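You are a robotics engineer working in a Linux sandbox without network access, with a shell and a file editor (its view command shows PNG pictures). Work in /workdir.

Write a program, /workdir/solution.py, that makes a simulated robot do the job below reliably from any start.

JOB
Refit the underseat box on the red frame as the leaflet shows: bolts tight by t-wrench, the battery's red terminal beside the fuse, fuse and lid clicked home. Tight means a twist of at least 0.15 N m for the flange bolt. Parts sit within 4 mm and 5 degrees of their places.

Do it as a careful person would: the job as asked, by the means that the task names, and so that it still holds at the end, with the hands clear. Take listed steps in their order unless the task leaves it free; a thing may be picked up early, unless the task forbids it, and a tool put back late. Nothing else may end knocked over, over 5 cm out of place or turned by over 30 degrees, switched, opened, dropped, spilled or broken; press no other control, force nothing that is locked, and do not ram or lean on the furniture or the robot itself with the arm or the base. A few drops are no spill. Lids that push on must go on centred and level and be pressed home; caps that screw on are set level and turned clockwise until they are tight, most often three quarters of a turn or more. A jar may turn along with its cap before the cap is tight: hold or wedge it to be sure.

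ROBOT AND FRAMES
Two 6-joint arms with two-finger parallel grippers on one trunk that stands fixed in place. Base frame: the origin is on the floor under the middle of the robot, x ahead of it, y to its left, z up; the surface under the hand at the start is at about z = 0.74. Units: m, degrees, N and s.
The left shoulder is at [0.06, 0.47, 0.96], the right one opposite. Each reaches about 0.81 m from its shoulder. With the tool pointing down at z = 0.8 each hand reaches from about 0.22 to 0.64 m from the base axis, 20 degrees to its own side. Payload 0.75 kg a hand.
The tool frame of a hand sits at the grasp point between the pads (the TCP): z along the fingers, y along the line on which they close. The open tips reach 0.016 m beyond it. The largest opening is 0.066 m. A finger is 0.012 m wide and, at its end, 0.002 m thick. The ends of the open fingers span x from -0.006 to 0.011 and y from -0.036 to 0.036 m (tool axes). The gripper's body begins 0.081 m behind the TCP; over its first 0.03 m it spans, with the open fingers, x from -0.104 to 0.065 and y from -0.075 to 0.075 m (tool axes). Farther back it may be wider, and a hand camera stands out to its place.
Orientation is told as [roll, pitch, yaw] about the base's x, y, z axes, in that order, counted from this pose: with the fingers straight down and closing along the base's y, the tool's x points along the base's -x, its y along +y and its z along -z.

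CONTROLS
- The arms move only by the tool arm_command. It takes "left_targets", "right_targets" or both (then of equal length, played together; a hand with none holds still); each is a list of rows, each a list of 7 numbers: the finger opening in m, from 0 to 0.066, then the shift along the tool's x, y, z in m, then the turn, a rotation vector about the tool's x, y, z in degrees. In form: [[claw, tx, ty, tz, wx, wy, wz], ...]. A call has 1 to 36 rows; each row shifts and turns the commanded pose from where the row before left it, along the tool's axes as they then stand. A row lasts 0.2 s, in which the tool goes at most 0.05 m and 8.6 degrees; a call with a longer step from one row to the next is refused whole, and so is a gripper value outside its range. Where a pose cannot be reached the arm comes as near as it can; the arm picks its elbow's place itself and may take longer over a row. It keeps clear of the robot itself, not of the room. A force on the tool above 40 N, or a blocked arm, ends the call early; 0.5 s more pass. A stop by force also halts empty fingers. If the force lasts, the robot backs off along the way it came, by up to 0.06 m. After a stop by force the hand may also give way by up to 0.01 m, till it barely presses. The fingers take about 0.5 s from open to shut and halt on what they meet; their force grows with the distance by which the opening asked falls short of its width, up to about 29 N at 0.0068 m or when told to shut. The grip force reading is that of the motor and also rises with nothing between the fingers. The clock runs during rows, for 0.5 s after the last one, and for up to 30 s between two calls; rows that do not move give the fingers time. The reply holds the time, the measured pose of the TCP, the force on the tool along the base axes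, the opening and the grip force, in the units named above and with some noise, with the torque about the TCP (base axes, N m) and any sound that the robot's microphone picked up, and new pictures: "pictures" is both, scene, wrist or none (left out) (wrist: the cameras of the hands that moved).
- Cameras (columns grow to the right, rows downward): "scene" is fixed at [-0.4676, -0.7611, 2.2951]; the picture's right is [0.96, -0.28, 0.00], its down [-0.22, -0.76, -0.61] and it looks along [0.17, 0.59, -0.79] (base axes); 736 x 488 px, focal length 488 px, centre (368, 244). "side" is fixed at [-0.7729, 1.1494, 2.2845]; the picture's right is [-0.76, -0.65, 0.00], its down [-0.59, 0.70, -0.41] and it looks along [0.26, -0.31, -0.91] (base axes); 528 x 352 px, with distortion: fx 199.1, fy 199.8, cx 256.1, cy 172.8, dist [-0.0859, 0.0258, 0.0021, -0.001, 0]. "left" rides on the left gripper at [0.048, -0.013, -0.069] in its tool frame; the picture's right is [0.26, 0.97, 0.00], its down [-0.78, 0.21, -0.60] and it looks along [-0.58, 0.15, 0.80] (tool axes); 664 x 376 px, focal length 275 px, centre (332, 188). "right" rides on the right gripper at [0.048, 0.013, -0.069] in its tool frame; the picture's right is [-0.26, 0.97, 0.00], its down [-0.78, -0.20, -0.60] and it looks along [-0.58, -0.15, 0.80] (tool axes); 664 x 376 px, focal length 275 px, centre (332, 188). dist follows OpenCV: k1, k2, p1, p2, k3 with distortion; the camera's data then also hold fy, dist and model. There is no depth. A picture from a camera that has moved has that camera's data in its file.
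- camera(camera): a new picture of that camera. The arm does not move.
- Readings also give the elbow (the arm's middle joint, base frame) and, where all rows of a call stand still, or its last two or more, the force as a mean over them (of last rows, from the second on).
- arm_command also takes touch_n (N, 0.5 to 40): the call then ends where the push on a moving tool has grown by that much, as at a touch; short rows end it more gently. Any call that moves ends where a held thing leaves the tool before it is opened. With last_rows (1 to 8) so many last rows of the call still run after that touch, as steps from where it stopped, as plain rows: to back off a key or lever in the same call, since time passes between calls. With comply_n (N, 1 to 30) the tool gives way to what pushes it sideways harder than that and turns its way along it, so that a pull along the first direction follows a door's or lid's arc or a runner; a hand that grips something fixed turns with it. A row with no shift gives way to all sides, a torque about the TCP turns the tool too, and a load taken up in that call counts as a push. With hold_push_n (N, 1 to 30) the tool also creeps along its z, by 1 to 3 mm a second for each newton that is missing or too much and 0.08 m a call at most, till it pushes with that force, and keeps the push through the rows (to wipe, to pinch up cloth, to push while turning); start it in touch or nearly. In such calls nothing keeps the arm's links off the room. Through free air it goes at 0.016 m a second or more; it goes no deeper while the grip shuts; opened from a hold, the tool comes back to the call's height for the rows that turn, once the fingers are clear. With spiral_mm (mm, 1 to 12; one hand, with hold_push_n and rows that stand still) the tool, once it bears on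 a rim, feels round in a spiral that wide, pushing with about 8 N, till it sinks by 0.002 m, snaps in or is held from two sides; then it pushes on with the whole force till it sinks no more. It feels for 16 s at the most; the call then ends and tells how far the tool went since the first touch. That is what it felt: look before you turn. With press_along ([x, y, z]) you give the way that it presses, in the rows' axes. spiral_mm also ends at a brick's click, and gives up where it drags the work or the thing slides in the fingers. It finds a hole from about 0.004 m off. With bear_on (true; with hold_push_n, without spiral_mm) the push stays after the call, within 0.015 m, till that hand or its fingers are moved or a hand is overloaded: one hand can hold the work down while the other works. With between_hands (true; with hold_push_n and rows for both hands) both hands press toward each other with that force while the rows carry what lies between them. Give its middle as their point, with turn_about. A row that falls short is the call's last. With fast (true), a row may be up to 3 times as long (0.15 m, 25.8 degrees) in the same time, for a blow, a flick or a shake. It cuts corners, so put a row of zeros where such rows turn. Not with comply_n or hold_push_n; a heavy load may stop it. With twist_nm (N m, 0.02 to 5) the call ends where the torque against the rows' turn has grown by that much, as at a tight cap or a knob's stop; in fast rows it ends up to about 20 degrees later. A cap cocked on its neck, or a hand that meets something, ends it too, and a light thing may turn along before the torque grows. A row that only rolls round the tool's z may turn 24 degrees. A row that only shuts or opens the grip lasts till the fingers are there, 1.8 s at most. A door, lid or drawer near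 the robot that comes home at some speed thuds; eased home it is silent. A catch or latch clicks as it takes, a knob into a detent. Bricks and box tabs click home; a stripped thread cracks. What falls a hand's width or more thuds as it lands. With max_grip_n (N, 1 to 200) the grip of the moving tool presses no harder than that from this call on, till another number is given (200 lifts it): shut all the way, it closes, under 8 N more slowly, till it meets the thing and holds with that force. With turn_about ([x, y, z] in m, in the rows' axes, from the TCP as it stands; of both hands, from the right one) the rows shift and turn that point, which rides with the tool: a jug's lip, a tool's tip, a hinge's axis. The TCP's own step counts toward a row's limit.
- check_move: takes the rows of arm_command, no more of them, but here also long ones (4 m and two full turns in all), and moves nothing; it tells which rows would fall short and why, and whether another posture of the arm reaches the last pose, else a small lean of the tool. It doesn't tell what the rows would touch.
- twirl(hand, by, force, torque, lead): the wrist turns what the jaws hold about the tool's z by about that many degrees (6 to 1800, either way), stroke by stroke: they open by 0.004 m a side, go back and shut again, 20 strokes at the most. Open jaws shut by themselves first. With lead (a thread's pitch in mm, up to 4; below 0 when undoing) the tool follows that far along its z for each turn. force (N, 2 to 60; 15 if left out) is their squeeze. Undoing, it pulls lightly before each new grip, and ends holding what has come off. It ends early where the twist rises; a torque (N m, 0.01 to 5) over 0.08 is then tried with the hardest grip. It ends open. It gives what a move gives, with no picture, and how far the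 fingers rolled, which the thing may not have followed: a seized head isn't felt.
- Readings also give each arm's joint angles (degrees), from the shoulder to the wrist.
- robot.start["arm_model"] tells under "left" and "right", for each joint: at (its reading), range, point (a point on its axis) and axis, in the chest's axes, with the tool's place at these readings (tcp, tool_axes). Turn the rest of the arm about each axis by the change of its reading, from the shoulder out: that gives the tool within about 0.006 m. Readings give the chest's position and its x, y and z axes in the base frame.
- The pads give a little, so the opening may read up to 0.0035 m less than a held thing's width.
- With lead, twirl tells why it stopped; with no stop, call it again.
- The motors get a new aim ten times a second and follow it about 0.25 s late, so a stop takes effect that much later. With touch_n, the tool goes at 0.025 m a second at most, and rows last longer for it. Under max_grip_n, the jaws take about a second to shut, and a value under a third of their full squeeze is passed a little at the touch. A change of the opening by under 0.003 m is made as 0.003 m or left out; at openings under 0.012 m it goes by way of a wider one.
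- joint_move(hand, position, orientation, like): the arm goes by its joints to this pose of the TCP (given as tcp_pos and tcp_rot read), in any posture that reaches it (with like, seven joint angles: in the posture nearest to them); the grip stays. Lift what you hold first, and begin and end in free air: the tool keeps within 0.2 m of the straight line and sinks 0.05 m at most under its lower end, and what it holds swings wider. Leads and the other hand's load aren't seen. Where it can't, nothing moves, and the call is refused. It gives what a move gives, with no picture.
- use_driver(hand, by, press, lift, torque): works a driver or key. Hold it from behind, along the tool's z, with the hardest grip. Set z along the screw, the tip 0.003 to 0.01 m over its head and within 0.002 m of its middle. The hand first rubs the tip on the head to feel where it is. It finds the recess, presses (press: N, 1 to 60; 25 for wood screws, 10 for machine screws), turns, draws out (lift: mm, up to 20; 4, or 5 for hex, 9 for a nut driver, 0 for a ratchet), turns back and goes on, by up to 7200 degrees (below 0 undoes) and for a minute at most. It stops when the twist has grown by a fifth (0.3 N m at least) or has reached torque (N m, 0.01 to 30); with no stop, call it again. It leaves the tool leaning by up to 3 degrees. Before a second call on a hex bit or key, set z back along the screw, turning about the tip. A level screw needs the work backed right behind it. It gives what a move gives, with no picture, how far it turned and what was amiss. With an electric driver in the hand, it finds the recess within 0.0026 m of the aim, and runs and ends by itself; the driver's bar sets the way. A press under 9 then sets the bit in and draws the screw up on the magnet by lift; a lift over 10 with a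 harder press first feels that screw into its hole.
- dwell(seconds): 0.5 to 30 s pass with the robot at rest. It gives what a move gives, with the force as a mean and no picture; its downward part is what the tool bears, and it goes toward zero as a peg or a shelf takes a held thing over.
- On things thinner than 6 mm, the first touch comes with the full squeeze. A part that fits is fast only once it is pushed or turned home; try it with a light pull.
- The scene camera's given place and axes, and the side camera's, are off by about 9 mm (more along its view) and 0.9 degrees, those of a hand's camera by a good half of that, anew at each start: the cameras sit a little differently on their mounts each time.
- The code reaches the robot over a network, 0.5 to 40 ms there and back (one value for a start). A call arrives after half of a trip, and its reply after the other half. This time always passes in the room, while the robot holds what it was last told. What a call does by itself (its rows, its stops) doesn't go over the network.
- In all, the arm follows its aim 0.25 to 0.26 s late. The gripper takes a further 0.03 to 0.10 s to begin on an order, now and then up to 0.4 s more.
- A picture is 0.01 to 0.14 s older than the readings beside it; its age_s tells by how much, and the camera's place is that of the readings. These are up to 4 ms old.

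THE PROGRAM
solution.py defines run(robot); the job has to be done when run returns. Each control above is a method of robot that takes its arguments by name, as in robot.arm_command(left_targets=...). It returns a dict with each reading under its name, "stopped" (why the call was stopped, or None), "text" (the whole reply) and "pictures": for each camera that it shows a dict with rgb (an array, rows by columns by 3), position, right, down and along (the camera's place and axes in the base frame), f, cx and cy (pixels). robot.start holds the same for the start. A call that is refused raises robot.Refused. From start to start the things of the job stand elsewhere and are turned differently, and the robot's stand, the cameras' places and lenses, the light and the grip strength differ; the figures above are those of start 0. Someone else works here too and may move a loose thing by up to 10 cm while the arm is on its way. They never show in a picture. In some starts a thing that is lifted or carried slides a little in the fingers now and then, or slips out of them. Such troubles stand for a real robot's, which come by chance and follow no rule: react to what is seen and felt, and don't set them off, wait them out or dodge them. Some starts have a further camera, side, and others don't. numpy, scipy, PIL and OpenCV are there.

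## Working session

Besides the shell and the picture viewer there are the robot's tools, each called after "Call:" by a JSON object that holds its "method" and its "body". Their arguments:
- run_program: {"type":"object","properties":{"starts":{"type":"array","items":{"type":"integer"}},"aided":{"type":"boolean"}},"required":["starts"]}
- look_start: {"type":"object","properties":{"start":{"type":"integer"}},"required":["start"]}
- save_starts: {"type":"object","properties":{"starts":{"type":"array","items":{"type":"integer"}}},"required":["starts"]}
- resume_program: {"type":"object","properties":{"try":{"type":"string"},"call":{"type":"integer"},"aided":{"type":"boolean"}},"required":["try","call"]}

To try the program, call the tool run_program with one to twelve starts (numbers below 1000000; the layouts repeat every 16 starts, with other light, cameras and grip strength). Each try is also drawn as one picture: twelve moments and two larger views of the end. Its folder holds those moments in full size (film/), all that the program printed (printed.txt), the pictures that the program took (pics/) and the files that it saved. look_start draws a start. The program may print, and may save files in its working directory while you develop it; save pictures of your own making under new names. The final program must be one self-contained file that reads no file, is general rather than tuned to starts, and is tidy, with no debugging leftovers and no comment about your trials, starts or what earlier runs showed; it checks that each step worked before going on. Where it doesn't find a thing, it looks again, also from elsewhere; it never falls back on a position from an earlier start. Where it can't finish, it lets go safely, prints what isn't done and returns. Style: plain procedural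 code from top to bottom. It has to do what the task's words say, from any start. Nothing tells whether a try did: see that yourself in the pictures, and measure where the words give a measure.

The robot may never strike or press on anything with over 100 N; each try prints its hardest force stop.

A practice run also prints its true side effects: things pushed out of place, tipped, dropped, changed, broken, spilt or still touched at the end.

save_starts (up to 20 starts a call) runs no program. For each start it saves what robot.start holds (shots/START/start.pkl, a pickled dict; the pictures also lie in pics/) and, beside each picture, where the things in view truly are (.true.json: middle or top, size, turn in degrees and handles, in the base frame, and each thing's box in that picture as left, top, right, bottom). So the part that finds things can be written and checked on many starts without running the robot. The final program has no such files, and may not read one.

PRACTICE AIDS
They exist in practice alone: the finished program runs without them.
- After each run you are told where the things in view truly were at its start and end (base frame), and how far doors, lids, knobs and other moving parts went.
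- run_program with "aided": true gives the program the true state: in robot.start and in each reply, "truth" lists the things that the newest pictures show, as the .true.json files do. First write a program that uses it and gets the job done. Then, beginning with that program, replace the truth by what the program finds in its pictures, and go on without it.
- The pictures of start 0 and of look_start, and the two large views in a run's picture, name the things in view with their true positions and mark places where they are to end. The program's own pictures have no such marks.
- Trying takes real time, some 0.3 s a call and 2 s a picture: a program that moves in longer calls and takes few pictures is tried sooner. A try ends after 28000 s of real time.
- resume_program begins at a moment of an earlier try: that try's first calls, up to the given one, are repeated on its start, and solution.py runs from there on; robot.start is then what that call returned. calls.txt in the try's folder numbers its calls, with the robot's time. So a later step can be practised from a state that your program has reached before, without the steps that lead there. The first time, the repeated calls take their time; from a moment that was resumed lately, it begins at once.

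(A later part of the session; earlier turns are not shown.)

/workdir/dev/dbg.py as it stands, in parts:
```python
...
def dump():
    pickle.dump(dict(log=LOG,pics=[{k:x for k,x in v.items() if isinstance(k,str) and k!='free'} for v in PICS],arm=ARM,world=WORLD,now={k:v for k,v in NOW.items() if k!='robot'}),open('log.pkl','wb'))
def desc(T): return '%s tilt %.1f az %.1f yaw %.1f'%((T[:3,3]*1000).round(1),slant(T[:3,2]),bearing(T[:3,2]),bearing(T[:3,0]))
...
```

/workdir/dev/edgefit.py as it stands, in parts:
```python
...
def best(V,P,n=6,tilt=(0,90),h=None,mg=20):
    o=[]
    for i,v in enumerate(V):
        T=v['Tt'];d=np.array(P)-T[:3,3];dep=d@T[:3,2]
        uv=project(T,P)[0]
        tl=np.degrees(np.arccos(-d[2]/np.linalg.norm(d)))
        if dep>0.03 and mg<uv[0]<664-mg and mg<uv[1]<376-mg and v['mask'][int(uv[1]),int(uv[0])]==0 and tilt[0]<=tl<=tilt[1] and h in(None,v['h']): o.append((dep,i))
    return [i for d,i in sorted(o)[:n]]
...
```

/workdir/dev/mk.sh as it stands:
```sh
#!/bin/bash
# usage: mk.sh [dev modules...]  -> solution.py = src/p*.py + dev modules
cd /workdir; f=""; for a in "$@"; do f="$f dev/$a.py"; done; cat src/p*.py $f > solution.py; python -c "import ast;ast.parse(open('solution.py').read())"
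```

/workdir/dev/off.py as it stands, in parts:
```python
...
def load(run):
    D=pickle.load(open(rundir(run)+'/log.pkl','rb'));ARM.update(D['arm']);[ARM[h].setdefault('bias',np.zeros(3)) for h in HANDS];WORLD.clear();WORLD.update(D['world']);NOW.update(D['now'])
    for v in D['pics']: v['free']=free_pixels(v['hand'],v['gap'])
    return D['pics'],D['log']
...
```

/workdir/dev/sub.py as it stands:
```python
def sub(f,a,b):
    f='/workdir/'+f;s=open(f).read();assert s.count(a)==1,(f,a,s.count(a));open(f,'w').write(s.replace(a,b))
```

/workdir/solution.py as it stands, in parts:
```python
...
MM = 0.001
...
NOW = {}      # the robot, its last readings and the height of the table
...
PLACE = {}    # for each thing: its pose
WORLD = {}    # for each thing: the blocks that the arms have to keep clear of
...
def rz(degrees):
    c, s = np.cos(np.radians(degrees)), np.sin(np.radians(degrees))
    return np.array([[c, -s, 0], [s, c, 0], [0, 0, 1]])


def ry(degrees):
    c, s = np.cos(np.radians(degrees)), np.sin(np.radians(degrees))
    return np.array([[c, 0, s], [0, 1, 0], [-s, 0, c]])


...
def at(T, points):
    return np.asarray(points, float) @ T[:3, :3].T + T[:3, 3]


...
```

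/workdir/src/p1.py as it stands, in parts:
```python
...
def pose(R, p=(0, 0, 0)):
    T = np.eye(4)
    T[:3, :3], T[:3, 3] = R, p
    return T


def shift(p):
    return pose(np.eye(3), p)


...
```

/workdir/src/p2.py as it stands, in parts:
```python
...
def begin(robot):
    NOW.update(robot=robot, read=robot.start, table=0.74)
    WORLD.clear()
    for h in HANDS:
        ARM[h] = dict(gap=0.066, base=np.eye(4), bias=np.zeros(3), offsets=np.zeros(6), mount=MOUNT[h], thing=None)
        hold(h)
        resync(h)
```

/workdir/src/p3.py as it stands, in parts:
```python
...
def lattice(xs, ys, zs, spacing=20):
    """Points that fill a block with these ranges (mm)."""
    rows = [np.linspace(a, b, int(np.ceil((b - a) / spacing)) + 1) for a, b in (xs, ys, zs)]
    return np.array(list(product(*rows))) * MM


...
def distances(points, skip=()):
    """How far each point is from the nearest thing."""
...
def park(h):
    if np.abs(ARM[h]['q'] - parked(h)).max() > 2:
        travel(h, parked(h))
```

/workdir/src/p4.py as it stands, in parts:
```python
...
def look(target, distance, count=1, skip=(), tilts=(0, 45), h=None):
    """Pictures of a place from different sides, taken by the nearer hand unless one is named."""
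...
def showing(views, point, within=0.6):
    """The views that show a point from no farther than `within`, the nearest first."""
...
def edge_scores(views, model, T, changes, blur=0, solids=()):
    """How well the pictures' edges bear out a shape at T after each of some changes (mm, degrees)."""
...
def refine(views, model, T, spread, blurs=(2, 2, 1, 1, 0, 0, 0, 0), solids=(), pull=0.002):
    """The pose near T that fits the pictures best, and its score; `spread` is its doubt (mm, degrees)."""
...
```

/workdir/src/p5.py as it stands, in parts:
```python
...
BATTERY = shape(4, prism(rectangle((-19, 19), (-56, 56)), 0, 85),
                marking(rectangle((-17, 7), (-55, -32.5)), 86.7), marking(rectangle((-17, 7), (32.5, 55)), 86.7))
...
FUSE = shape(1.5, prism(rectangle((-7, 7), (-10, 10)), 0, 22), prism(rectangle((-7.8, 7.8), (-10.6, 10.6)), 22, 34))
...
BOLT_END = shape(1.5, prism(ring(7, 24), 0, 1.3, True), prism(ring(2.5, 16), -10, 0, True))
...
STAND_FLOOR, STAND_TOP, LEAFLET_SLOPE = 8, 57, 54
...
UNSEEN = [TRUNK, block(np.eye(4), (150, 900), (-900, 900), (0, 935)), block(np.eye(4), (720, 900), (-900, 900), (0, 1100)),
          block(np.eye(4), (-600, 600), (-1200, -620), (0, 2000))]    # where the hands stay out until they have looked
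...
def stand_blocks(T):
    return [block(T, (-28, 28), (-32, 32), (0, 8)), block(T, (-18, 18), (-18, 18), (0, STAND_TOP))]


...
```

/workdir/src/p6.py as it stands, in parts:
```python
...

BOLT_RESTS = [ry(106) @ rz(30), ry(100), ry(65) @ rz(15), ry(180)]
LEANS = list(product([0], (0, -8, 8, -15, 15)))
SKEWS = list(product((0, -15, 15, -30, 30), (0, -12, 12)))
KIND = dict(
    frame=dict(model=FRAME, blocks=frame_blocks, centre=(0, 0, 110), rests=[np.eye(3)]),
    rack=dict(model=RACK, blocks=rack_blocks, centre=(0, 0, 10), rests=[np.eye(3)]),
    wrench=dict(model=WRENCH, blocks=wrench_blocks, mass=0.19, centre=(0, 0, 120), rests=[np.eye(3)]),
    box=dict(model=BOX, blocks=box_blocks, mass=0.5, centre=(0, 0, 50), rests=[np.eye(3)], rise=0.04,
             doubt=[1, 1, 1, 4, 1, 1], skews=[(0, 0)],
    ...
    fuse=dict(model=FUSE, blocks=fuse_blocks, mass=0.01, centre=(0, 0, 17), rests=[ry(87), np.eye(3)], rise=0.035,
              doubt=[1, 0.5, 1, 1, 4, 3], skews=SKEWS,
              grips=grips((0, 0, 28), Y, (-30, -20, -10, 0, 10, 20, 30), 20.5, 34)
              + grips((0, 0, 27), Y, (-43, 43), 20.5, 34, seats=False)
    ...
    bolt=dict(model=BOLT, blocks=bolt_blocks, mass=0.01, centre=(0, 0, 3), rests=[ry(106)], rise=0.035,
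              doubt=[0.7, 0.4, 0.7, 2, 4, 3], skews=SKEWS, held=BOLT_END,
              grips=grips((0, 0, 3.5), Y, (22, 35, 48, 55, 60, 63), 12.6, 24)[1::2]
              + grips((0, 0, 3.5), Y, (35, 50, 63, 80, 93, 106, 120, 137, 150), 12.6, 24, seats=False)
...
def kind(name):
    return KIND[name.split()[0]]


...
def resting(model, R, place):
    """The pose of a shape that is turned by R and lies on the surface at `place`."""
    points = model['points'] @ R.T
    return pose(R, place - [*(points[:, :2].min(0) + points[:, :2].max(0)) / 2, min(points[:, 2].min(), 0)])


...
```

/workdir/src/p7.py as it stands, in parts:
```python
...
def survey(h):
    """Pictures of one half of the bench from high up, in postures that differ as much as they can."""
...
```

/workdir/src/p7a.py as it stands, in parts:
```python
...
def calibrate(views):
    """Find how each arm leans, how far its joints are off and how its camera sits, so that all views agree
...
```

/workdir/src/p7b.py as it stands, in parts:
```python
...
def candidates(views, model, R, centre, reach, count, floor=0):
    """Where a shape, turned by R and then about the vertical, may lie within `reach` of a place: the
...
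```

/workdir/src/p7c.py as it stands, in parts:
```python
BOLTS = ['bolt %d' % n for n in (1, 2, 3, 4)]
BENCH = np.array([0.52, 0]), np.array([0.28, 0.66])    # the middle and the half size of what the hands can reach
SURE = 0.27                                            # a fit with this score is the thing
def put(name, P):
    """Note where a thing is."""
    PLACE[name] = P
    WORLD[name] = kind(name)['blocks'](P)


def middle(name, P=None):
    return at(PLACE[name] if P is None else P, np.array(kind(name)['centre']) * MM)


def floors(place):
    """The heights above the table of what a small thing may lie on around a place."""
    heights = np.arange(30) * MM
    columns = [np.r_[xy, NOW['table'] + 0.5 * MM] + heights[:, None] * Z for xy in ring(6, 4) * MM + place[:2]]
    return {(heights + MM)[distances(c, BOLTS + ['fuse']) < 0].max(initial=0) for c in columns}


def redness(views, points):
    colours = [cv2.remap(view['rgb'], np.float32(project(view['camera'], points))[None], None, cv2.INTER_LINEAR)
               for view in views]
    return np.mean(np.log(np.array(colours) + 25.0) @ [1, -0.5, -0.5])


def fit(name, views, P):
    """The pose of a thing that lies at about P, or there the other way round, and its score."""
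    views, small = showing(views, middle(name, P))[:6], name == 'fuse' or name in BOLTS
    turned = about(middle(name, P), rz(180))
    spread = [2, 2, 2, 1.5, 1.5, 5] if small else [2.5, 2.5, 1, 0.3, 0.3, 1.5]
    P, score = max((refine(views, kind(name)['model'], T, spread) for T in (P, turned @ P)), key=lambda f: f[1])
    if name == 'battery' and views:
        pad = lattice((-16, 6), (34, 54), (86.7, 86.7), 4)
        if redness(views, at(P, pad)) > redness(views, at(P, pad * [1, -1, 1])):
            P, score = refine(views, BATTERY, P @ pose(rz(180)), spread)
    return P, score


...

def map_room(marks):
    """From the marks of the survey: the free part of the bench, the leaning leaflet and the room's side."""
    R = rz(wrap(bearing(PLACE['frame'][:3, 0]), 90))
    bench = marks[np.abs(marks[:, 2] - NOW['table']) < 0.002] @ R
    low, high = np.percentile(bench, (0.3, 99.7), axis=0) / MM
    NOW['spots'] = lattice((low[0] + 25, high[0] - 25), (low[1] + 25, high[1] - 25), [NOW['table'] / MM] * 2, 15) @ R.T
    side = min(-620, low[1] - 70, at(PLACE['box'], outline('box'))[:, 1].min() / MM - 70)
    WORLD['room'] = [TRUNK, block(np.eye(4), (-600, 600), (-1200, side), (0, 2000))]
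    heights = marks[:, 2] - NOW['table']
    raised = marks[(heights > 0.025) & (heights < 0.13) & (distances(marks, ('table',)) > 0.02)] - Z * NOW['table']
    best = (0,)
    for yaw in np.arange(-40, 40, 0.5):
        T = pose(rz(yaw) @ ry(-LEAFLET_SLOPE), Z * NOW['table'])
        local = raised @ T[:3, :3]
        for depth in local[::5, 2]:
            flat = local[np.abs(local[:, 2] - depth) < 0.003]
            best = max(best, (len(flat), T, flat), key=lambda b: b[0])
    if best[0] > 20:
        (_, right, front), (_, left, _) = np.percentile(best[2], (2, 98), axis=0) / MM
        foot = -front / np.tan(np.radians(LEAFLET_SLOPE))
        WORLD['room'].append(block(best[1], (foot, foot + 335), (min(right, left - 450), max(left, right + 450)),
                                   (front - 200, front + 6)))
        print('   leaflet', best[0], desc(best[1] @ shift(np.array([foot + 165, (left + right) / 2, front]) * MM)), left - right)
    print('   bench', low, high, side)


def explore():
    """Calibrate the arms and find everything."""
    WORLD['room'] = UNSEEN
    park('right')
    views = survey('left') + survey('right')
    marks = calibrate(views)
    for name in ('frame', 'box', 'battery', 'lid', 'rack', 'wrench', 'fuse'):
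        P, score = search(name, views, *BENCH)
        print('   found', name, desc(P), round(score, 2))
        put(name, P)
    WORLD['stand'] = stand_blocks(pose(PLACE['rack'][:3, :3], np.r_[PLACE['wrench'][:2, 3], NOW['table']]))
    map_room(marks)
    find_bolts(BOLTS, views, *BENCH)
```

View /workdir/tmp/a.png

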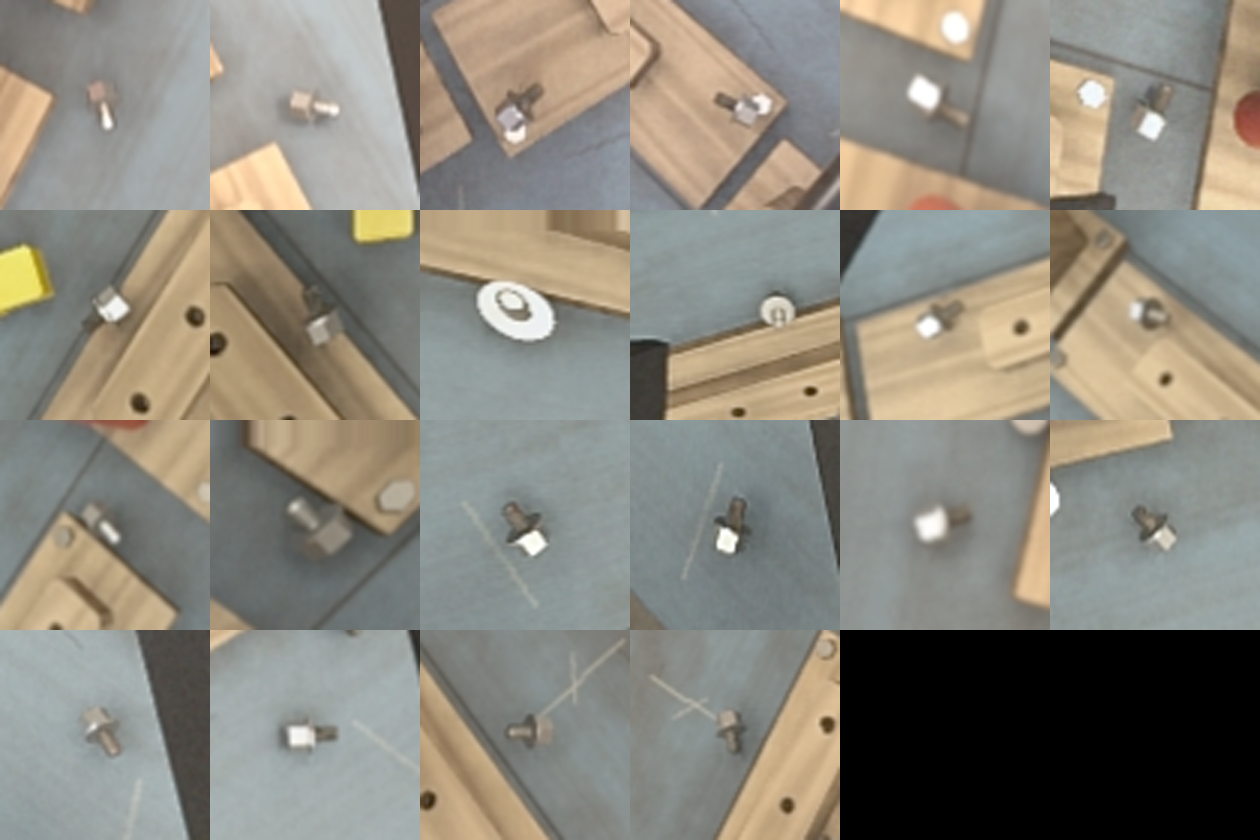

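```bash
cd /workdir; python - <<'E'
exec(open('/workdir/dev/sub.py').read())
s=open('src/p7c.py').read()
a=s.index('def fit(name');b=s.index('def map_room')
s=s[:a]+'''def fit_large(name, views, P):
    """The pose of a thing that stands at about P, or there the other way round, and its score."""
    views, spread = showing(views, middle(name, P))[:6], [2.5, 2.5, 1, 0.3, 0.3, 1.5]
    P, score = max((refine(views, kind(name)['model'], P @ pose(rz(turn)), spread) for turn in (0, 180)),
                   key=lambda fit: fit[1])
    if name == 'battery' and views:
        pad = lattice((-16, 6), (34, 54), (86.7, 86.7), 4)
        if redness(views, at(P, pad)) > redness(views, at(P, pad * [1, -1, 1])):
            P, score = refine(views, BATTERY, P @ pose(rz(180)), spread)
    return P, score


def fit_small(name, views, place):
    """The pose and score of a bolt or fuse that lies, in whatever way, close to a place."""
    K, views = kind(name), showing(views, place)[:3]
    grid = np.pad(lattice((-11, 11), (-11, 11), (0, 0), 1.4) / MM, ((0, 0), (0, 3)))
    found = []
    for R, floor in product(K['lies'], floors(place)):
        for yaw in range(0, 360 if abs(R[2, 2]) < 0.9 else 180, 18):
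            T = resting(K['model'], rz(yaw) @ R, np.r_[place[:2], NOW['table'] + floor])
            scores = edge_scores(views, K['model'], T, grid, 1.3)[0]
            found.append((scores.max(), shift(grid[scores.argmax(), :3] * MM) @ T))
    found.sort(key=lambda fit: -fit[0])
    return max((refine(views, K['model'], T, [1, 1, 0.7, 3, 3, 6], (1.3, 1, 1, 0, 0, 0)) for _, T in found[:8]),
               key=lambda fit: fit[1])


def find_large(name, views, centre, reach):
    """Find a thing in the views within `reach` of a place; tells if it is there."""
    floor = STAND_FLOOR * MM * (name == 'wrench')
    fits = [fit_large(name, views, P) for P in candidates(views, kind(name)['model'], np.eye(3), centre, reach, 3, floor)]
    P, score = max(fits, key=lambda fit: fit[1], default=(None, 0))
    print('   found', name, P is not None and desc(P), round(score, 2))
    if score > SURE:
        put(name, P)
    return score > SURE


def find_small(names, views, centre, reach):
    """Look closer at each place where the views hint at the fuse or a bolt, until these are all found."""
    names, close, tried = list(names), NOW.setdefault('close', []), []
    if names == ['fuse']:
        places = [middle('fuse', P) for P in candidates(views, FUSE, ry(87), centre, reach, 15, 0.003)]
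    else:
        places = specks(views, centre, reach)[:60]
    for place in places:
        if names and distances(place[None] + 0.02 * Z, ('table', 'rack'))[0] > 0.006 and all(
                np.linalg.norm(place - other) > 0.007 for other in tried):
            tried.append(place)
            if len(showing(close, place, 0.26)) < 2:
                close += look(place, 0.19, 2, tilts=(0, 35))
            P, score = fit_small(names[0], close, place)
            print('   speck', names[0], (place * 1000).round(), desc(P), round(score, 2), NOW['is'](names[0], P))
            if score > SURE and distances(middle(names[0], P)[None], ('table',))[0] > 0.002:
                put(names.pop(0), P)
    return not names


'''+s[b:]
s=s[:s.index('def explore')]+'''def explore():
    """Calibrate the arms and find everything."""
    WORLD['room'] = UNSEEN
    park('right')
    views = survey('left') + survey('right')
    marks = calibrate(views)
    for name in ('frame', 'box', 'battery', 'lid', 'rack', 'wrench'):
        find_large(name, views, *BENCH)
    WORLD['stand'] = stand_blocks(pose(PLACE['rack'][:3, :3], np.r_[PLACE['wrench'][:2, 3], NOW['table']]))
    map_room(marks)
    find_small(['fuse'], views, *BENCH)
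    find_small(BOLTS, views, *BENCH)
'''
s=s.replace('if best[0] > 20:','if best[0] > 7:').replace('for depth in local[::5, 2]:','for depth in local[::len(local) // 100 + 1, 2]:')
open('src/p7c.py','w').write(s)
sub('src/p6.py','''BOLT_RESTS = [ry(106) @ rz(30), ry(100), ry(65) @ rz(15), ry(180)]
''','')
sub('src/p6.py','''              doubt=[1, 0.5, 1, 1, 4, 3], skews=SKEWS,
''','''              lies=[ry(87), ry(101), ry(73), ry(88) @ rz(90), ry(0), ry(180)], doubt=[1, 0.5, 1, 1, 4, 3], skews=SKEWS,
''')
sub('src/p6.py','''              doubt=[0.7, 0.4, 0.7, 2, 4, 3], skews=SKEWS, held=BOLT_END,
''','''              lies=[ry(106) @ rz(30), ry(100), ry(65) @ rz(15), ry(180)],
              doubt=[0.7, 0.4, 0.7, 2, 4, 3], skews=SKEWS, held=BOLT_END,
''')
E
cat >> dev/dbg.py <<'E'
NAMES={'box':'underseat box','battery':'slim battery','lid':'battery lid','fuse':'fuse block','bolt':'flange bolt','wrench':'short t-wrench'}
def truly(name,P):
    "nearest true thing of that kind in the recent pictures"
    n=name.split()[0];m=KIND[n]['model']['points'];c=at(P,(m.min(0)+m.max(0))/2);best=None
    for v in PICS[-12:]:
        for t in v['truth'] or []:
            if t['name']==NAMES[n]:
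                d=np.linalg.norm(c-t['centre'])
                if best is None or d<=best[0]+0.002: best=(d,t)
    if best is None or best[0]>0.03: return '| none'
    d,t=best;return '| TRUE off %s yaw %.0f tilt %.0f'%(((c-t['centre'])*1000).round(1),t['yaw'],t['tilt'])
NOW['is']=truly
E
cat > dev/e25.py <<'E'
BOLTS+=['bolt 5']
_specks=specks
def specks(*a): return _specks(*a)[:32]
def run(robot):
    begin(robot)
    try:
        t=time.time();explore();print(time.time()-t,NOW['read']['t'],len(PICS))
        for n,P in PLACE.items():
            if n.split()[0] in NAMES: print(n,desc(P),truly(n,P))
    finally: dump()
E
dev/mk.sh dbg e25
```

```text
(no output)
```

Call:
{"method": "run_program", "body": {"starts": [1,4,6,7,8,9,10,11,13,14,18,19], "aided": true}}

```text
start 1: the simulator could not run this start; take another

start 4: the simulator could not run this start; take another

start 6: the simulator could not run this start; take another

start 7: the simulator could not run this start; take another

start 8: the program crashed; ended at 272 s after 123 calls; force stops 0; side effects: none; picture: runs/038_start8/film.png
truly, at the start (base frame, m): underseat box middle [0.5, -0.385, 0.795], turned -77.0 degrees; slim battery middle [0.521, 0.267, 0.787], turned -153.0 degrees; flange bolt middle [0.414, 0.345, 0.747], turned 56.0 degrees; fuse block middle [0.419, 0.27, 0.748], turned 106.0 degrees; battery lid middle [0.546, 0.447, 0.749], turned 146.0 degrees; short t-wrench middle [0.345, 0.49, 0.83], turned 0.0 degrees
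truly, at the end (base frame, m): underseat box middle [0.5, -0.385, 0.795], turned -77.0 degrees; slim battery middle [0.521, 0.267, 0.787], turned -153.0 degrees; fuse block middle [0.419, 0.27, 0.748], turned 106.0 degrees; battery lid middle [0.546, 0.447, 0.749], turned 146.0 degrees; short t-wrench middle [0.345, 0.49, 0.83], turned 0.0 degrees; coolant bottle middle [0.332, -0.707, 1.059], turned 176.0 degrees; lid middle [0.332, -0.707, 1.163], turned 176.0 degrees; lid middle [0.193, -0.711, 1.121], turned 177.0 degrees; spray can middle [0.193, -0.711, 1.037], turned 177.0 degrees; leaflet middle [0.774, 0.214, 0.873], turned -92.0 degrees; motor oil bottle middle [0.044, -0.705, 1.059], turned -180.0 degrees; lid middle [0.044, -0.705, 1.163], turned -180.0 degrees
ck bolt 2 [318. 459. 749.] [318.3 471.  747.1] tilt 96.3 az 176.6 yaw -11.7 0.2 | none
   speck bolt 2 [417. 253. 749.] [428.9 263.1 747.7] tilt 63.2 az -82.9 yaw -51.6 0.17 | none
   speck bolt 2 [339. 271. 749.] [329.6 277.4 768.1] tilt 105.6 az 175.4 yaw -69.7 0.15 | none
   speck bolt 2 [ 506. -410.  749.] [ 517.1 -416.9  750.9] tilt 104.5 az 12.4 yaw 126.4 0.12 | none
   speck bolt 2 [546. 594. 749.] [544.3 581.9 746.3] tilt 99.1 az -173.1 yaw 3.9 0.1 | none
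   speck bolt 2 [ 498. -408.  749.] [ 508.8 -415.2  749.6] tilt 64.1 az -72.4 yaw -43.1 0.1 | none
   speck bolt 2 [548. 402. 749.] [557.6 412.3 750.4] tilt 105.4 az 144.6 yaw -99.6 0.16 | none
   speck bolt 2 [339. 308. 749.] [347.4 306.5 767.6] tilt 100.6 az 176.7 yaw -9.1 0.11 | none
   speck bolt 2 [338. 201. 749.] [332.  194.7 746.4] tilt 63.2 az 16.9 yaw 51.8 0.13 | none
   speck bolt 2 [522. 438. 749.] [521.9 438.3 750.4] tilt 94.4 az 146.4 yaw -36.6 0.16 | none
   speck bolt 2 [348. 462. 749.] [348.7 464.9 746.4] tilt 65.9 az -163.0 yaw -130.2 0.12 | none
896.8278992176056 272.1 56
box [ 500.2 -385.7  740.1] tilt 0.3 az -9.8 yaw -77.3 | none
battery [521.5 266.7 740.3] tilt 0.0 az -76.1 yaw -152.9 | TRUE off [ 0.5 -0.3 -3.4] yaw -153 tilt 0
lid [546.3 446.7 740.4] tilt 0.1 az -61.8 yaw 146.0 | TRUE off [ 0.4 -0.4  0.4] yaw 146 tilt 0
wrench [345.9 490.  747.5] tilt 0.0 az 97.1 yaw -0.1 | TRUE off [ 0.9  0.  -0.5] yaw 0 tilt 0
fuse [415.9 285.6 746.5] tilt 80.1 az -74.3 yaw -73.4 | TRUE off [ 1.5 -0.5  1.4] yaw 106 tilt 87
bolt 1 [274.7 283.6 747. ] tilt 103.8 az -90.1 yaw 22.9 | TRUE off [ 0.7 -0.9  0.1] yaw 26 tilt 106
Traceback (most recent call last):
  File "solution.py", line 1432, in run
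    finally: dump()
             ~~~~^^
  File "solution.py", line 1400, in dump
    pickle.dump(dict(log=LOG,pics=[{k:x for k,x in v.items() if isinstance(k,str) and k!='free'} for v in PICS],arm=ARM,world=WORLD,now={k:v for k,v in NOW.items() if k!='robot'}),open('log.pkl','wb'))
    ~~~~~~~~~~~^^^^^^^^^^^^^^^^^^^^^^^^^^^^^^^^^^^^^^^^^^^^^^^^^^^^^^^^^^^^^^^^^^^^^^^^^^^^^^^^^^^^^^^^^^^^^^^^^^^^^^^^^^^^^^^^^^^^^^^^^^^^^^^^^^^^^^^^^^^^^^^^^^^^^^^^^^^^^^^^^^^^^^^^^^^^^^^^^^^^^^^^^^
_pickle.PicklingError: Can't pickle <function truly at 0x7fd6a298eac0>: import of module '<run_path>' failed

start 9: the simulator could not run this start; take another

start 10: the program crashed; ended at 239 s after 112 calls; force stops 0; side effects: none; picture: runs/038_start10/film.png
truly, at the start (base frame, m): underseat box middle [0.521, -0.479, 0.795], turned -136.0 degrees; slim battery middle [0.514, 0.165, 0.787], turned -18.0 degrees; flange bolt middle [0.399, 0.213, 0.747], turned 168.0 degrees; flange bolt middle [0.363, 0.265, 0.755], turned -104.0 degrees; flange bolt middle [0.412, 0.188, 0.747], turned 164.0 degrees; flange bolt middle [0.298, 0.242, 0.749], turned 158.0 degrees; fuse block middle [0.405, 0.282, 0.748], turned -127.0 degrees; battery lid middle [0.56, 0.34, 0.749], turned 72.0 degrees; short t-wrench middle [0.345, 0.39, 0.83], turned 0.0 degrees
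truly, at the end (base frame, m): underseat box middle [0.521, -0.479, 0.795], turned -136.0 degrees; slim battery middle [0.514, 0.165, 0.787], turned -18.0 degrees; fuse block middle [0.405, 0.282, 0.748], turned -127.0 degrees; battery lid middle [0.56, 0.34, 0.749], turned 72.0 degrees; leaflet middle [0.78, 0.187, 0.873], turned -90.0 degrees; short t-wrench middle [0.345, 0.39, 0.83], turned 0.0 degrees; coolant bottle middle [0.332, -0.807, 1.059], turned 176.0 degrees; motor oil bottle middle [0.044, -0.805, 1.059], turned -180.0 degrees; lid middle [0.044, -0.805, 1.163], turned -180.0 degrees
3.4 0.16 | none
   speck bolt 2 [423. 288. 749.] [410.8 298.7 747.3] tilt 99.5 az 54.3 yaw -127.5 0.16 | none
   speck bolt 2 [308. 142. 749.] [311.7 140.7 745.9] tilt 96.9 az 90.7 yaw -87.6 0.15 | none
   speck bolt 2 [544. 366. 749.] [553.7 362.5 750.6] tilt 103.5 az -107.3 yaw 4.0 0.12 | none
   speck bolt 2 [318. 360. 749.] [317.1 368.3 747.5] tilt 98.6 az 0.1 yaw -179.7 0.15 | none
   speck bolt 2 [546. 374. 749.] [556.9 361.6 750.9] tilt 104.4 az -107.3 yaw 6.1 0.12 | none
   speck bolt 2 [320. 145. 749.] [311.6 140.7 745.8] tilt 97.0 az 90.7 yaw -93.8 0.15 | none
   speck bolt 2 [584. 322. 749.] [585.8 312.8 748.9] tilt 64.4 az -19.9 yaw 11.6 0.09 | none
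   speck bolt 2 [334. 282. 749.] [336.8 279.4 768.6] tilt 68.2 az -1.8 yaw 37.8 0.07 | none
   speck bolt 2 [336. 102. 749.] [333.9  98.6 749.1] tilt 177.4 az 77.0 yaw -156.4 0.1 | none
   speck bolt 2 [350. 102. 749.] [345.7  99.5 749.2] tilt 179.0 az 5.1 yaw -157.8 0.1 | none
   speck bolt 2 [354. 420. 749.] [365.4 417.  748.4] tilt 177.6 az -0.8 yaw -54.2 0.1 | none
902.4351403713226 238.8 52
box [ 520.9 -477.3  739.1] tilt 0.4 az -41.7 yaw -136.2 | none
battery [515.4 165.5 739.7] tilt 0.2 az 130.4 yaw -18.4 | TRUE off [ 1.3  0.6 -3.9] yaw -18 tilt 0
lid [562.5 340.5 740.1] tilt 0.1 az -163.1 yaw 72.8 | TRUE off [2.4 0.4 0.1] yaw 72 tilt 0
wrench [346.  391.2 747.5] tilt 0.2 az 84.7 yaw 179.9 | TRUE off [ 1.   1.4 -0.5] yaw 0 tilt 0
fuse [396.6 270.1 746. ] tilt 80.6 az 53.7 yaw 51.1 | TRUE off [1.6 1.6 0.7] yaw -127 tilt 87
bolt 1 [298.  243.1 748.5] tilt 179.7 az 124.7 yaw -142.4 | TRUE off [ 0.   1.1 -0. ] yaw 158 tilt 177
Traceback (most recent call last):
  File "solution.py", line 1432, in run
    finally: dump()
             ~~~~^^
  File "solution.py", line 1400, in dump
    pickle.dump(dict(log=LOG,pics=[{k:x for k,x in v.items() if isinstance(k,str) and k!='free'} for v in PICS],arm=ARM,world=WORLD,now={k:v for k,v in NOW.items() if k!='robot'}),open('log.pkl','wb'))
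    ~~~~~~~~~~~^^^^^^^^^^^^^^^^^^^^^^^^^^^^^^^^^^^^^^^^^^^^^^^^^^^^^^^^^^^^^^^^^^^^^^^^^^^^^^^^^^^^^^^^^^^^^^^^^^^^^^^^^^^^^^^^^^^^^^^^^^^^^^^^^^^^^^^^^^^^^^^^^^^^^^^^^^^^^^^^^^^^^^^^^^^^^^^^^^^^^^^^^^
_pickle.PicklingError: Can't pickle <function truly at 0x7f5a9aee2ac0>: import of module '<run_path>' failed

start 11: the program crashed; ended at 318 s after 138 calls; force stops 0; side effects: none; picture: runs/038_start11/film.png
truly, at the start (base frame, m): underseat box middle [0.428, -0.434, 0.795], turned 88.0 degrees; slim battery middle [0.635, 0.206, 0.787], turned 61.0 degrees; flange bolt middle [0.427, 0.347, 0.746], turned -48.0 degrees; flange bolt middle [0.36, 0.284, 0.755], turned -17.0 degrees; flange bolt middle [0.461, 0.221, 0.747], turned -127.0 degrees; flange bolt middle [0.46, 0.188, 0.747], turned 104.0 degrees; fuse block middle [0.307, 0.36, 0.748], turned -142.0 degrees; battery lid middle [0.583, 0.337, 0.749], turned -90.0 degrees; short t-wrench middle [0.395, 0.44, 0.83], turned 0.0 degrees
truly, at the end (base frame, m): underseat box middle [0.428, -0.434, 0.795], turned 88.0 degrees; slim battery middle [0.635, 0.206, 0.787], turned 61.0 degrees; flange bolt middle [0.427, 0.347, 0.746], turned -48.0 degrees; flange bolt middle [0.461, 0.221, 0.747], turned -127.0 degrees; flange bolt middle [0.46, 0.188, 0.747], turned 104.0 degrees; fuse block middle [0.307, 0.36, 0.748], turned -142.0 degrees; battery lid middle [0.583, 0.337, 0.749], turned -90.0 degrees; short t-wrench middle [0.395, 0.44, 0.83], turned 0.0 degrees; spray can middle [0.243, -0.761, 1.037], turned 177.0 degrees; coolant bottle middle [0.383, -0.756, 1.059], turned 176.0 degrees; motor oil bottle middle [0.094, -0.755, 1.059], turned -180.0 degrees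; lid middle [0.243, -0.761, 1.121], turned 177.0 degrees; lid middle [0.383, -0.756, 1.163], turned 176.0 degrees; motor oil bottle middle [-0.044, -0.755, 1.059], turned 177.0 degrees; lid middle [0.094, -0.755, 1.163], turned -180.0 degrees

   speck bolt 1 [369. 411. 749.] [372.2 413.8 749.6] tilt 179.5 az -2.3 yaw -68.8 0.11 | none
   speck bolt 1 [357. 194. 749.] [360.6 190.6 746.4] tilt 100.0 az 88.0 yaw -99.2 0.16 | none
   speck bolt 1 [422. 473. 749.] [415.6 472.9 746.6] tilt 64.0 az -90.1 yaw -56.1 0.14 | none
   speck bolt 1 [314. 375. 749.] [324.3 367.4 748.5] tilt 97.9 az -143.1 yaw 31.9 0.16 | none
   speck bolt 1 [ 423. -336.  749.] [ 417.9 -341.6  749.9] tilt 62.6 az 0.7 yaw 33.8 0.16 | none
   speck bolt 1 [ 573. -650.  749.] [ 584.8 -646.9  747.5] tilt 108.0 az 88.7 yaw -152.5 0.07 | none
   speck bolt 1 [621. 145. 749.] [628.4 143.4 758.2] tilt 106.3 az -48.9 yaw 67.3 0.12 | none
   speck bolt 1 [ 477. -567.  749.] [ 469.8 -578.4  750.4] tilt 97.8 az -92.6 yaw 82.6 0.1 | none
   speck bolt 1 [560. 320. 749.] [568.1 308.9 751. ] tilt 98.4 az 90.9 yaw -93.9 0.14 | none
   speck bolt 1 [546. 364. 749.] [556.7 367.5 749.1] tilt 96.5 az -92.0 yaw 79.9 0.19 | none
   speck bolt 1 [381. 326. 749.] [374.2 315.9 769.3] tilt 64.4 az 179.9 yaw -149.0 0.09 | none
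   speck bolt 1 [ 249. -604.  749.] [ 244.7 -593.3  746.9] tilt 99.8 az -179.7 yaw 4.1 0.12 | none
918.6207015514374 318.0 62
box [ 427.2 -434.4  738.3] tilt 0.2 az 16.6 yaw 87.9 | none
battery [635.6 206.  739.8] tilt 0.1 az 130.9 yaw 61.0 | TRUE off [ 0.5  0.1 -3.9] yaw 61 tilt 0
lid [583.3 336.7 740.3] tilt 0.1 az -88.0 yaw -89.7 | TRUE off [ 0.3 -0.2  0.3] yaw -90 tilt 0
wrench [395.  440.6 748.8] tilt 0.1 az -31.7 yaw 0.1 | TRUE off [0.1 0.6 0.8] yaw 0 tilt 0
fuse [293.6 349.9 746.3] tilt 81.0 az 37.5 yaw 47.9 | TRUE off [-0.   0.1  0.9] yaw -142 tilt 87
Traceback (most recent call last):
  File "solution.py", line 1432, in run
    finally: dump()
             ~~~~^^
  File "solution.py", line 1400, in dump
    pickle.dump(dict(log=LOG,pics=[{k:x for k,x in v.items() if isinstance(k,str) and k!='free'} for v in PICS],arm=ARM,world=WORLD,now={k:v for k,v in NOW.items() if k!='robot'}),open('log.pkl','wb'))
    ~~~~~~~~~~~^^^^^^^^^^^^^^^^^^^^^^^^^^^^^^^^^^^^^^^^^^^^^^^^^^^^^^^^^^^^^^^^^^^^^^^^^^^^^^^^^^^^^^^^^^^^^^^^^^^^^^^^^^^^^^^^^^^^^^^^^^^^^^^^^^^^^^^^^^^^^^^^^^^^^^^^^^^^^^^^^^^^^^^^^^^^^^^^^^^^^^^^^^
_pickle.PicklingError: Can't pickle <function truly at 0x7fb123866ac0>: import of module '<run_path>' failed

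start 13: the program did not end by itself; ended at 161 s after 86 calls; force stops 0; side effects: none; picture: runs/038_start13/film.png
truly, at the start (base frame, m): underseat box middle [0.468, -0.344, 0.795], turned -19.0 degrees; slim battery middle [0.606, 0.329, 0.787], turned -71.0 degrees; flange bolt middle [0.403, 0.461, 0.755], turned 101.0 degrees; flange bolt middle [0.423, 0.368, 0.749], turned -1.0 degrees; flange bolt middle [0.493, 0.35, 0.747], turned -136.0 degrees; flange bolt middle [0.397, 0.283, 0.747], turned -118.0 degrees; fuse block middle [0.518, 0.188, 0.758], turned 119.0 degrees; battery lid middle [0.597, 0.517, 0.749], turned 160.0 degrees; short t-wrench middle [0.395, 0.54, 0.83], turned 0.0 degrees
truly, at the end (base frame, m): underseat box middle [0.468, -0.344, 0.795], turned -19.0 degrees; slim battery middle [0.606, 0.329, 0.787], turned -71.0 degrees; flange bolt middle [0.403, 0.461, 0.755], turned 101.0 degrees; flange bolt middle [0.423, 0.368, 0.749], turned -1.0 degrees; flange bolt middle [0.493, 0.35, 0.747], turned -136.0 degrees; flange bolt middle [0.397, 0.283, 0.747], turned -118.0 degrees; fuse block middle [0.518, 0.188, 0.758], turned 119.0 degrees; battery lid middle [0.597, 0.517, 0.749], turned 160.0 degrees; lid middle [0.243, -0.661, 1.121], turned 177.0 degrees; spray can middle [0.243, -0.661, 1.037], turned 177.0 degrees; coolant bottle middle [0.382, -0.657, 1.059], turned 176.0 degrees; short t-wrench middle [0.395, 0.54, 0.83], turned 0.0 degrees; motor oil bottle middle [0.094, -0.655, 1.059], turned -180.0 degrees; lid middle [0.094, -0.655, 1.163], turned -180.0 degrees; motor oil bottle middle [-0.044, -0.655, 1.059], turned 177.0 degrees
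   found frame [494.8  49.5 740. ] tilt 0.1 az -178.4 yaw -90.1 0.4
   found box [ 466.2 -344.6  740. ] tilt 0.2 az 38.7 yaw -19.3 0.49
   found battery [604.4 329.1 740.1] tilt 0.1 az 171.3 yaw -70.6 0.47
   found lid [595.9 516.5 740.2] tilt 0.0 az 100.6 yaw 159.8 0.43

start 14: the simulator could not run this start; take another

start 18: the simulator could not run this start; take another

start 19: the simulator could not run this start; take another
```

```bash
cd /workdir; free -m; nproc; cat /sys/fs/cgroup/memory.max /sys/fs/cgroup/memory.peak /sys/fs/cgroup/memory.events /sys/fs/cgroup/cpu.max 2>&1; ls runs | grep 038; ps aux --sort=-rss | head -8 | cut -c1-200; df -h /workdir /tmp | cat; for s in 8 10 11; do grep -h "TRUE\|found\|leafl" runs/038_start$s/printed.txt | cut -c1-190; done
```

```text
               total        used        free      shared  buff/cache   available
Mem:            3984         360        3477          13         369        3623
Swap:              0           0           0
2
cat: /sys/fs/cgroup/memory.max: No such file or directory
cat: /sys/fs/cgroup/memory.peak: No such file or directory
cat: /sys/fs/cgroup/memory.events: No such file or directory
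cat: /sys/fs/cgroup/cpu.max: No such file or directory
038_start1
038_start10
038_start11
038_start13
038_start14
038_start18
038_start19
038_start4
038_start6
038_start7
038_start8
038_start9
USER       PID %CPU %MEM    VSZ   RSS TTY      STAT START   TIME COMMAND
root         1  0.3  0.3  66136 13992 ?        S<Ll 00:58   0:57 /process_api --firecracker-init --addr 0.0.0.0:2024 --max-ws-buffer-size 32768 --block-local-connections --log-vsock-port 5002 --contro
agent    25264  0.0  0.1   7112  4216 ?        R    05:34   0:00 ps aux --sort=-rss
agent    25266  0.0  0.0   7696  3420 ?        S    05:34   0:00 cut -c1-200
agent      446  0.0  0.0   6104  3320 ?        Ss   00:59   0:00 bash /dev/fd/3
agent    25255  0.0  0.0   6104  3312 ?        S    05:34   0:00 bash /dev/fd/3
agent    25265  0.0  0.0   7696  3284 ?        S    05:34   0:00 head -8
Filesystem      Size  Used Avail Use% Mounted on
/dev/vda        252G  4.3G   77G   6% /
/dev/vda        252G  4.3G   77G   6% /
   found frame [446.3  -0.8 740.6] tilt 0.0 az -56.7 yaw -90.2 0.42
   found box [ 500.2 -385.7  740.1] tilt 0.3 az -9.8 yaw -77.3 0.46
   found battery [521.5 266.7 740.3] tilt 0.0 az -76.1 yaw -152.9 0.43
   found lid [546.3 446.7 740.4] tilt 0.1 az -61.8 yaw 146.0 0.44
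   found rack [335.8 344.4 740. ] tilt 0.0 az -84.5 yaw -0.1 0.52
   found wrench [345.9 490.  747.5] tilt 0.0 az 97.1 yaw -0.1 0.38
   leaflet 310 [768.1 205.1 873.5] tilt 54.0 az 178.5 yaw -1.5 366.2427963426652
   speck fuse [419. 269. 751.] [415.9 285.6 746.5] tilt 80.1 az -74.3 yaw -73.4 0.45 | TRUE off [ 1.5 -0.5  1.4] yaw 106 tilt 87
   speck bolt 1 [322. 406. 749.] [321.6 403.3 754.7] tilt 99.1 az -113.1 yaw 70.5 0.24 | TRUE off [ 0.8 -0.2 -0.2] yaw -114 tilt 100
   speck bolt 1 [282. 330. 749.] [282.8 332.6 747. ] tilt 105.0 az -62.4 yaw 52.9 0.24 | TRUE off [ 0.6 -0.9  0.1] yaw -127 tilt 106
   speck bolt 1 [416. 344. 749.] [415.2 344.1 746.9] tilt 105.6 az -10.2 yaw 103.0 0.23 | TRUE off [ 0.8 -0.8  0. ] yaw 56 tilt 106
   speck bolt 1 [273. 284. 749.] [274.7 283.6 747. ] tilt 103.8 az -90.1 yaw 22.9 0.29 | TRUE off [ 0.7 -0.9  0.1] yaw 26 tilt 106
   speck bolt 2 [276. 276. 749.] [274.8 283.6 747. ] tilt 104.2 az -89.9 yaw 23.0 0.29 | TRUE off [ 0.8 -0.9  0.2] yaw 26 tilt 106
   speck bolt 2 [406. 345. 749.] [415.2 344.1 746.8] tilt 106.1 az -10.2 yaw 104.2 0.23 | TRUE off [ 0.7 -0.8 -0.1] yaw 56 tilt 106
   speck bolt 2 [274. 292. 749.] [274.8 283.4 747.1] tilt 104.2 az -90.2 yaw 22.2 0.28 | TRUE off [ 0.8 -1.1  0.2] yaw 26 tilt 106
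battery [521.5 266.7 740.3] tilt 0.0 az -76.1 yaw -152.9 | TRUE off [ 0.5 -0.3 -3.4] yaw -153 tilt 0
lid [546.3 446.7 740.4] tilt 0.1 az -61.8 yaw 146.0 | TRUE off [ 0.4 -0.4  0.4] yaw 146 tilt 0
wrench [345.9 490.  747.5] tilt 0.0 az 97.1 yaw -0.1 | TRUE off [ 0.9  0.  -0.5] yaw 0 tilt 0
fuse [415.9 285.6 746.5] tilt 80.1 az -74.3 yaw -73.4 | TRUE off [ 1.5 -0.5  1.4] yaw 106 tilt 87
bolt 1 [274.7 283.6 747. ] tilt 103.8 az -90.1 yaw 22.9 | TRUE off [ 0.7 -0.9  0.1] yaw 26 tilt 106
   found frame [444.5 -98.9 740.1] tilt 0.1 az 169.1 yaw -90.0 0.41
   found box [ 520.9 -477.3  739.1] tilt 0.4 az -41.7 yaw -136.2 0.47
   found battery [515.4 165.5 739.7] tilt 0.2 az 130.4 yaw -18.4 0.4
   found lid [562.5 340.5 740.1] tilt 0.1 az -163.1 yaw 72.8 0.4
   found rack [335.5 245.7 740.4] tilt 0.0 az -156.1 yaw 0.1 0.48
   found wrench [346.  391.2 747.5] tilt 0.2 az 84.7 yaw 179.9 0.4
   leaflet 199 [773.1 188.  873.5] tilt 54.0 az 179.5 yaw -0.5 381.2157396676672
   speck fuse [406. 283. 751.] [396.6 270.1 746. ] tilt 80.6 az 53.7 yaw 51.1 0.44 | TRUE off [1.6 1.6 0.7] yaw -127 tilt 87
   speck bolt 1 [300. 244. 749.] [298.  243.1 748.5] tilt 179.7 az 124.7 yaw -142.4 0.37 | TRUE off [ 0.   1.1 -0. ] yaw 158 tilt 177
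   speck bolt 2 [363. 265. 749.] [363.9 265.4 754.8] tilt 98.2 az -105.2 yaw 84.3 0.26 | TRUE off [ 1.1  0.9 -0.2] yaw -104 tilt 100
   speck bolt 2 [412. 188. 749.] [411.9 189.3 747. ] tilt 100.1 az 162.6 yaw -19.2 0.22 | TRUE off [0.4 1.1 0.1] yaw 164 tilt 100
   speck bolt 2 [302. 234. 749.] [298.5 243.4 749.2] tilt 179.5 az -128.0 yaw -89.9 0.33 | TRUE off [0.5 1.4 0.7] yaw 158 tilt 177
   speck bolt 2 [399. 206. 749.] [399.7 214.  746.6] tilt 102.1 az 79.7 yaw -172.3 0.24 | TRUE off [ 0.7  0.6 -0.2] yaw 168 tilt 101
   speck bolt 2 [397. 215. 749.] [399.7 214.  746.6] tilt 101.7 az 79.8 yaw -173.1 0.24 | TRUE off [ 0.6  0.6 -0.3] yaw 168 tilt 101
battery [515.4 165.5 739.7] tilt 0.2 az 130.4 yaw -18.4 | TRUE off [ 1.3  0.6 -3.9] yaw -18 tilt 0
lid [562.5 340.5 740.1] tilt 0.1 az -163.1 yaw 72.8 | TRUE off [2.4 0.4 0.1] yaw 72 tilt 0
wrench [346.  391.2 747.5] tilt 0.2 az 84.7 yaw 179.9 | TRUE off [ 1.   1.4 -0.5] yaw 0 tilt 0
fuse [396.6 270.1 746. ] tilt 80.6 az 53.7 yaw 51.1 | TRUE off [1.6 1.6 0.7] yaw -127 tilt 87
bolt 1 [298.  243.1 748.5] tilt 179.7 az 124.7 yaw -142.4 | TRUE off [ 0.   1.1 -0. ] yaw 158 tilt 177
   found frame [495.5 -50.1 740.3] tilt 0.2 az -125.9 yaw -89.9 0.4
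   found box [ 427.2 -434.4  738.3] tilt 0.2 az 16.6 yaw 87.9 0.46
   found battery [635.6 206.  739.8] tilt 0.1 az 130.9 yaw 61.0 0.45
   found lid [583.3 336.7 740.3] tilt 0.1 az -88.0 yaw -89.7 0.41
   found rack [384.7 295.5 740.5] tilt 0.1 az -62.4 yaw -0.1 0.46
   found wrench [395.  440.6 748.8] tilt 0.1 az -31.7 yaw 0.1 0.38
   leaflet 181 [809.4 187.4 873.5] tilt 54.0 az -179.5 yaw 0.5 380.6683291483585
   speck fuse [307. 360. 751.] [293.6 349.9 746.3] tilt 81.0 az 37.5 yaw 47.9 0.44 | TRUE off [-0.   0.1  0.9] yaw -142 tilt 87
   speck bolt 1 [429. 348. 749.] [427.8 347.2 746.1] tilt 61.6 az 10.4 yaw 43.5 0.18 | TRUE off [ 0.4  0.1 -0.1] yaw -48 tilt 65
   speck bolt 1 [462. 189. 749.] [460.8 188.1 747. ] tilt 104.0 az 39.6 yaw 151.3 0.2 | TRUE off [ 0.4 -0.3  0.1] yaw 104 tilt 106
   speck bolt 1 [358. 285. 749.] [361.2 283.9 755.2] tilt 98.7 az -17.2 yaw 153.9 0.21 | TRUE off [ 0.8 -0.   0.3] yaw -17 tilt 100
   speck bolt 1 [462. 219. 749.] [460.8 221.  747. ] tilt 106.1 az -63.5 yaw 52.3 0.18 | TRUE off [-0.5  0.5  0.2] yaw -127 tilt 106
   speck bolt 1 [456. 228. 749.] [460.6 221.3 747.2] tilt 108.4 az -62.1 yaw 56.8 0.18 | TRUE off [-0.6  0.7  0.4] yaw -127 tilt 106
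battery [635.6 206.  739.8] tilt 0.1 az 130.9 yaw 61.0 | TRUE off [ 0.5  0.1 -3.9] yaw 61 tilt 0
lid [583.3 336.7 740.3] tilt 0.1 az -88.0 yaw -89.7 | TRUE off [ 0.3 -0.2  0.3] yaw -90 tilt 0
wrench [395.  440.6 748.8] tilt 0.1 az -31.7 yaw 0.1 | TRUE off [0.1 0.6 0.8] yaw 0 tilt 0
fuse [293.6 349.9 746.3] tilt 81.0 az 37.5 yaw 47.9 | TRUE off [-0.   0.1  0.9] yaw -142 tilt 87
```

```bash
cd /workdir; ls runs/038_start8/pics | head -8; head -5 runs/038_start8/calls.txt | cut -c1-200; ls runs/034_start0/pics | head -4; python - <<'E'
exec(open('/workdir/dev/off.py').read())
V,L=load('036_start3');v=V[3];print(v['call'],sorted(glob.glob('/workdir/runs/036_start3/pics/*left.png'))[:6])
for f in sorted(glob.glob('/workdir/runs/036_start3/pics/*left.png'))[:7]: print(f,np.abs(cv2.imread(f)[:,:,::-1].astype(int)-v['rgb']).max())
V,L=load('034_start0');print([(v['call'],v['hand']) for v in V[:5]])
E
```

```text
000_left.json
000_left.png
000_right.json
000_right.png
000_scene.json
000_scene.png
000_side.json
000_side.png
1 0.8 s joint_move
2 1.5 s joint_move
3 5.8 s arm_command
4 12.4 s arm_command
5 12.4 s camera
611_left.json
611_left.png
613_left.json
613_left.png
11 ['/workdir/runs/036_start3/pics/000_left.png', '/workdir/runs/036_start3/pics/006_left.png', '/workdir/runs/036_start3/pics/009_left.png', '/workdir/runs/036_start3/pics/011_left.png', '/workdir/runs/036_start3/pics/014_left.png', '/workdir/runs/036_start3/pics/016_left.png']
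/workdir/runs/036_start3/pics/000_left.png 236
/workdir/runs/036_start3/pics/006_left.png 223
/workdir/runs/036_start3/pics/009_left.png 222
/workdir/runs/036_start3/pics/011_left.png 210
/workdir/runs/036_start3/pics/014_left.png 0
/workdir/runs/036_start3/pics/016_left.png 223
/workdir/runs/036_start3/pics/019_left.png 202
[(4, 'left'), (6, 'left'), (8, 'left'), (10, 'left'), (12, 'left')]
```

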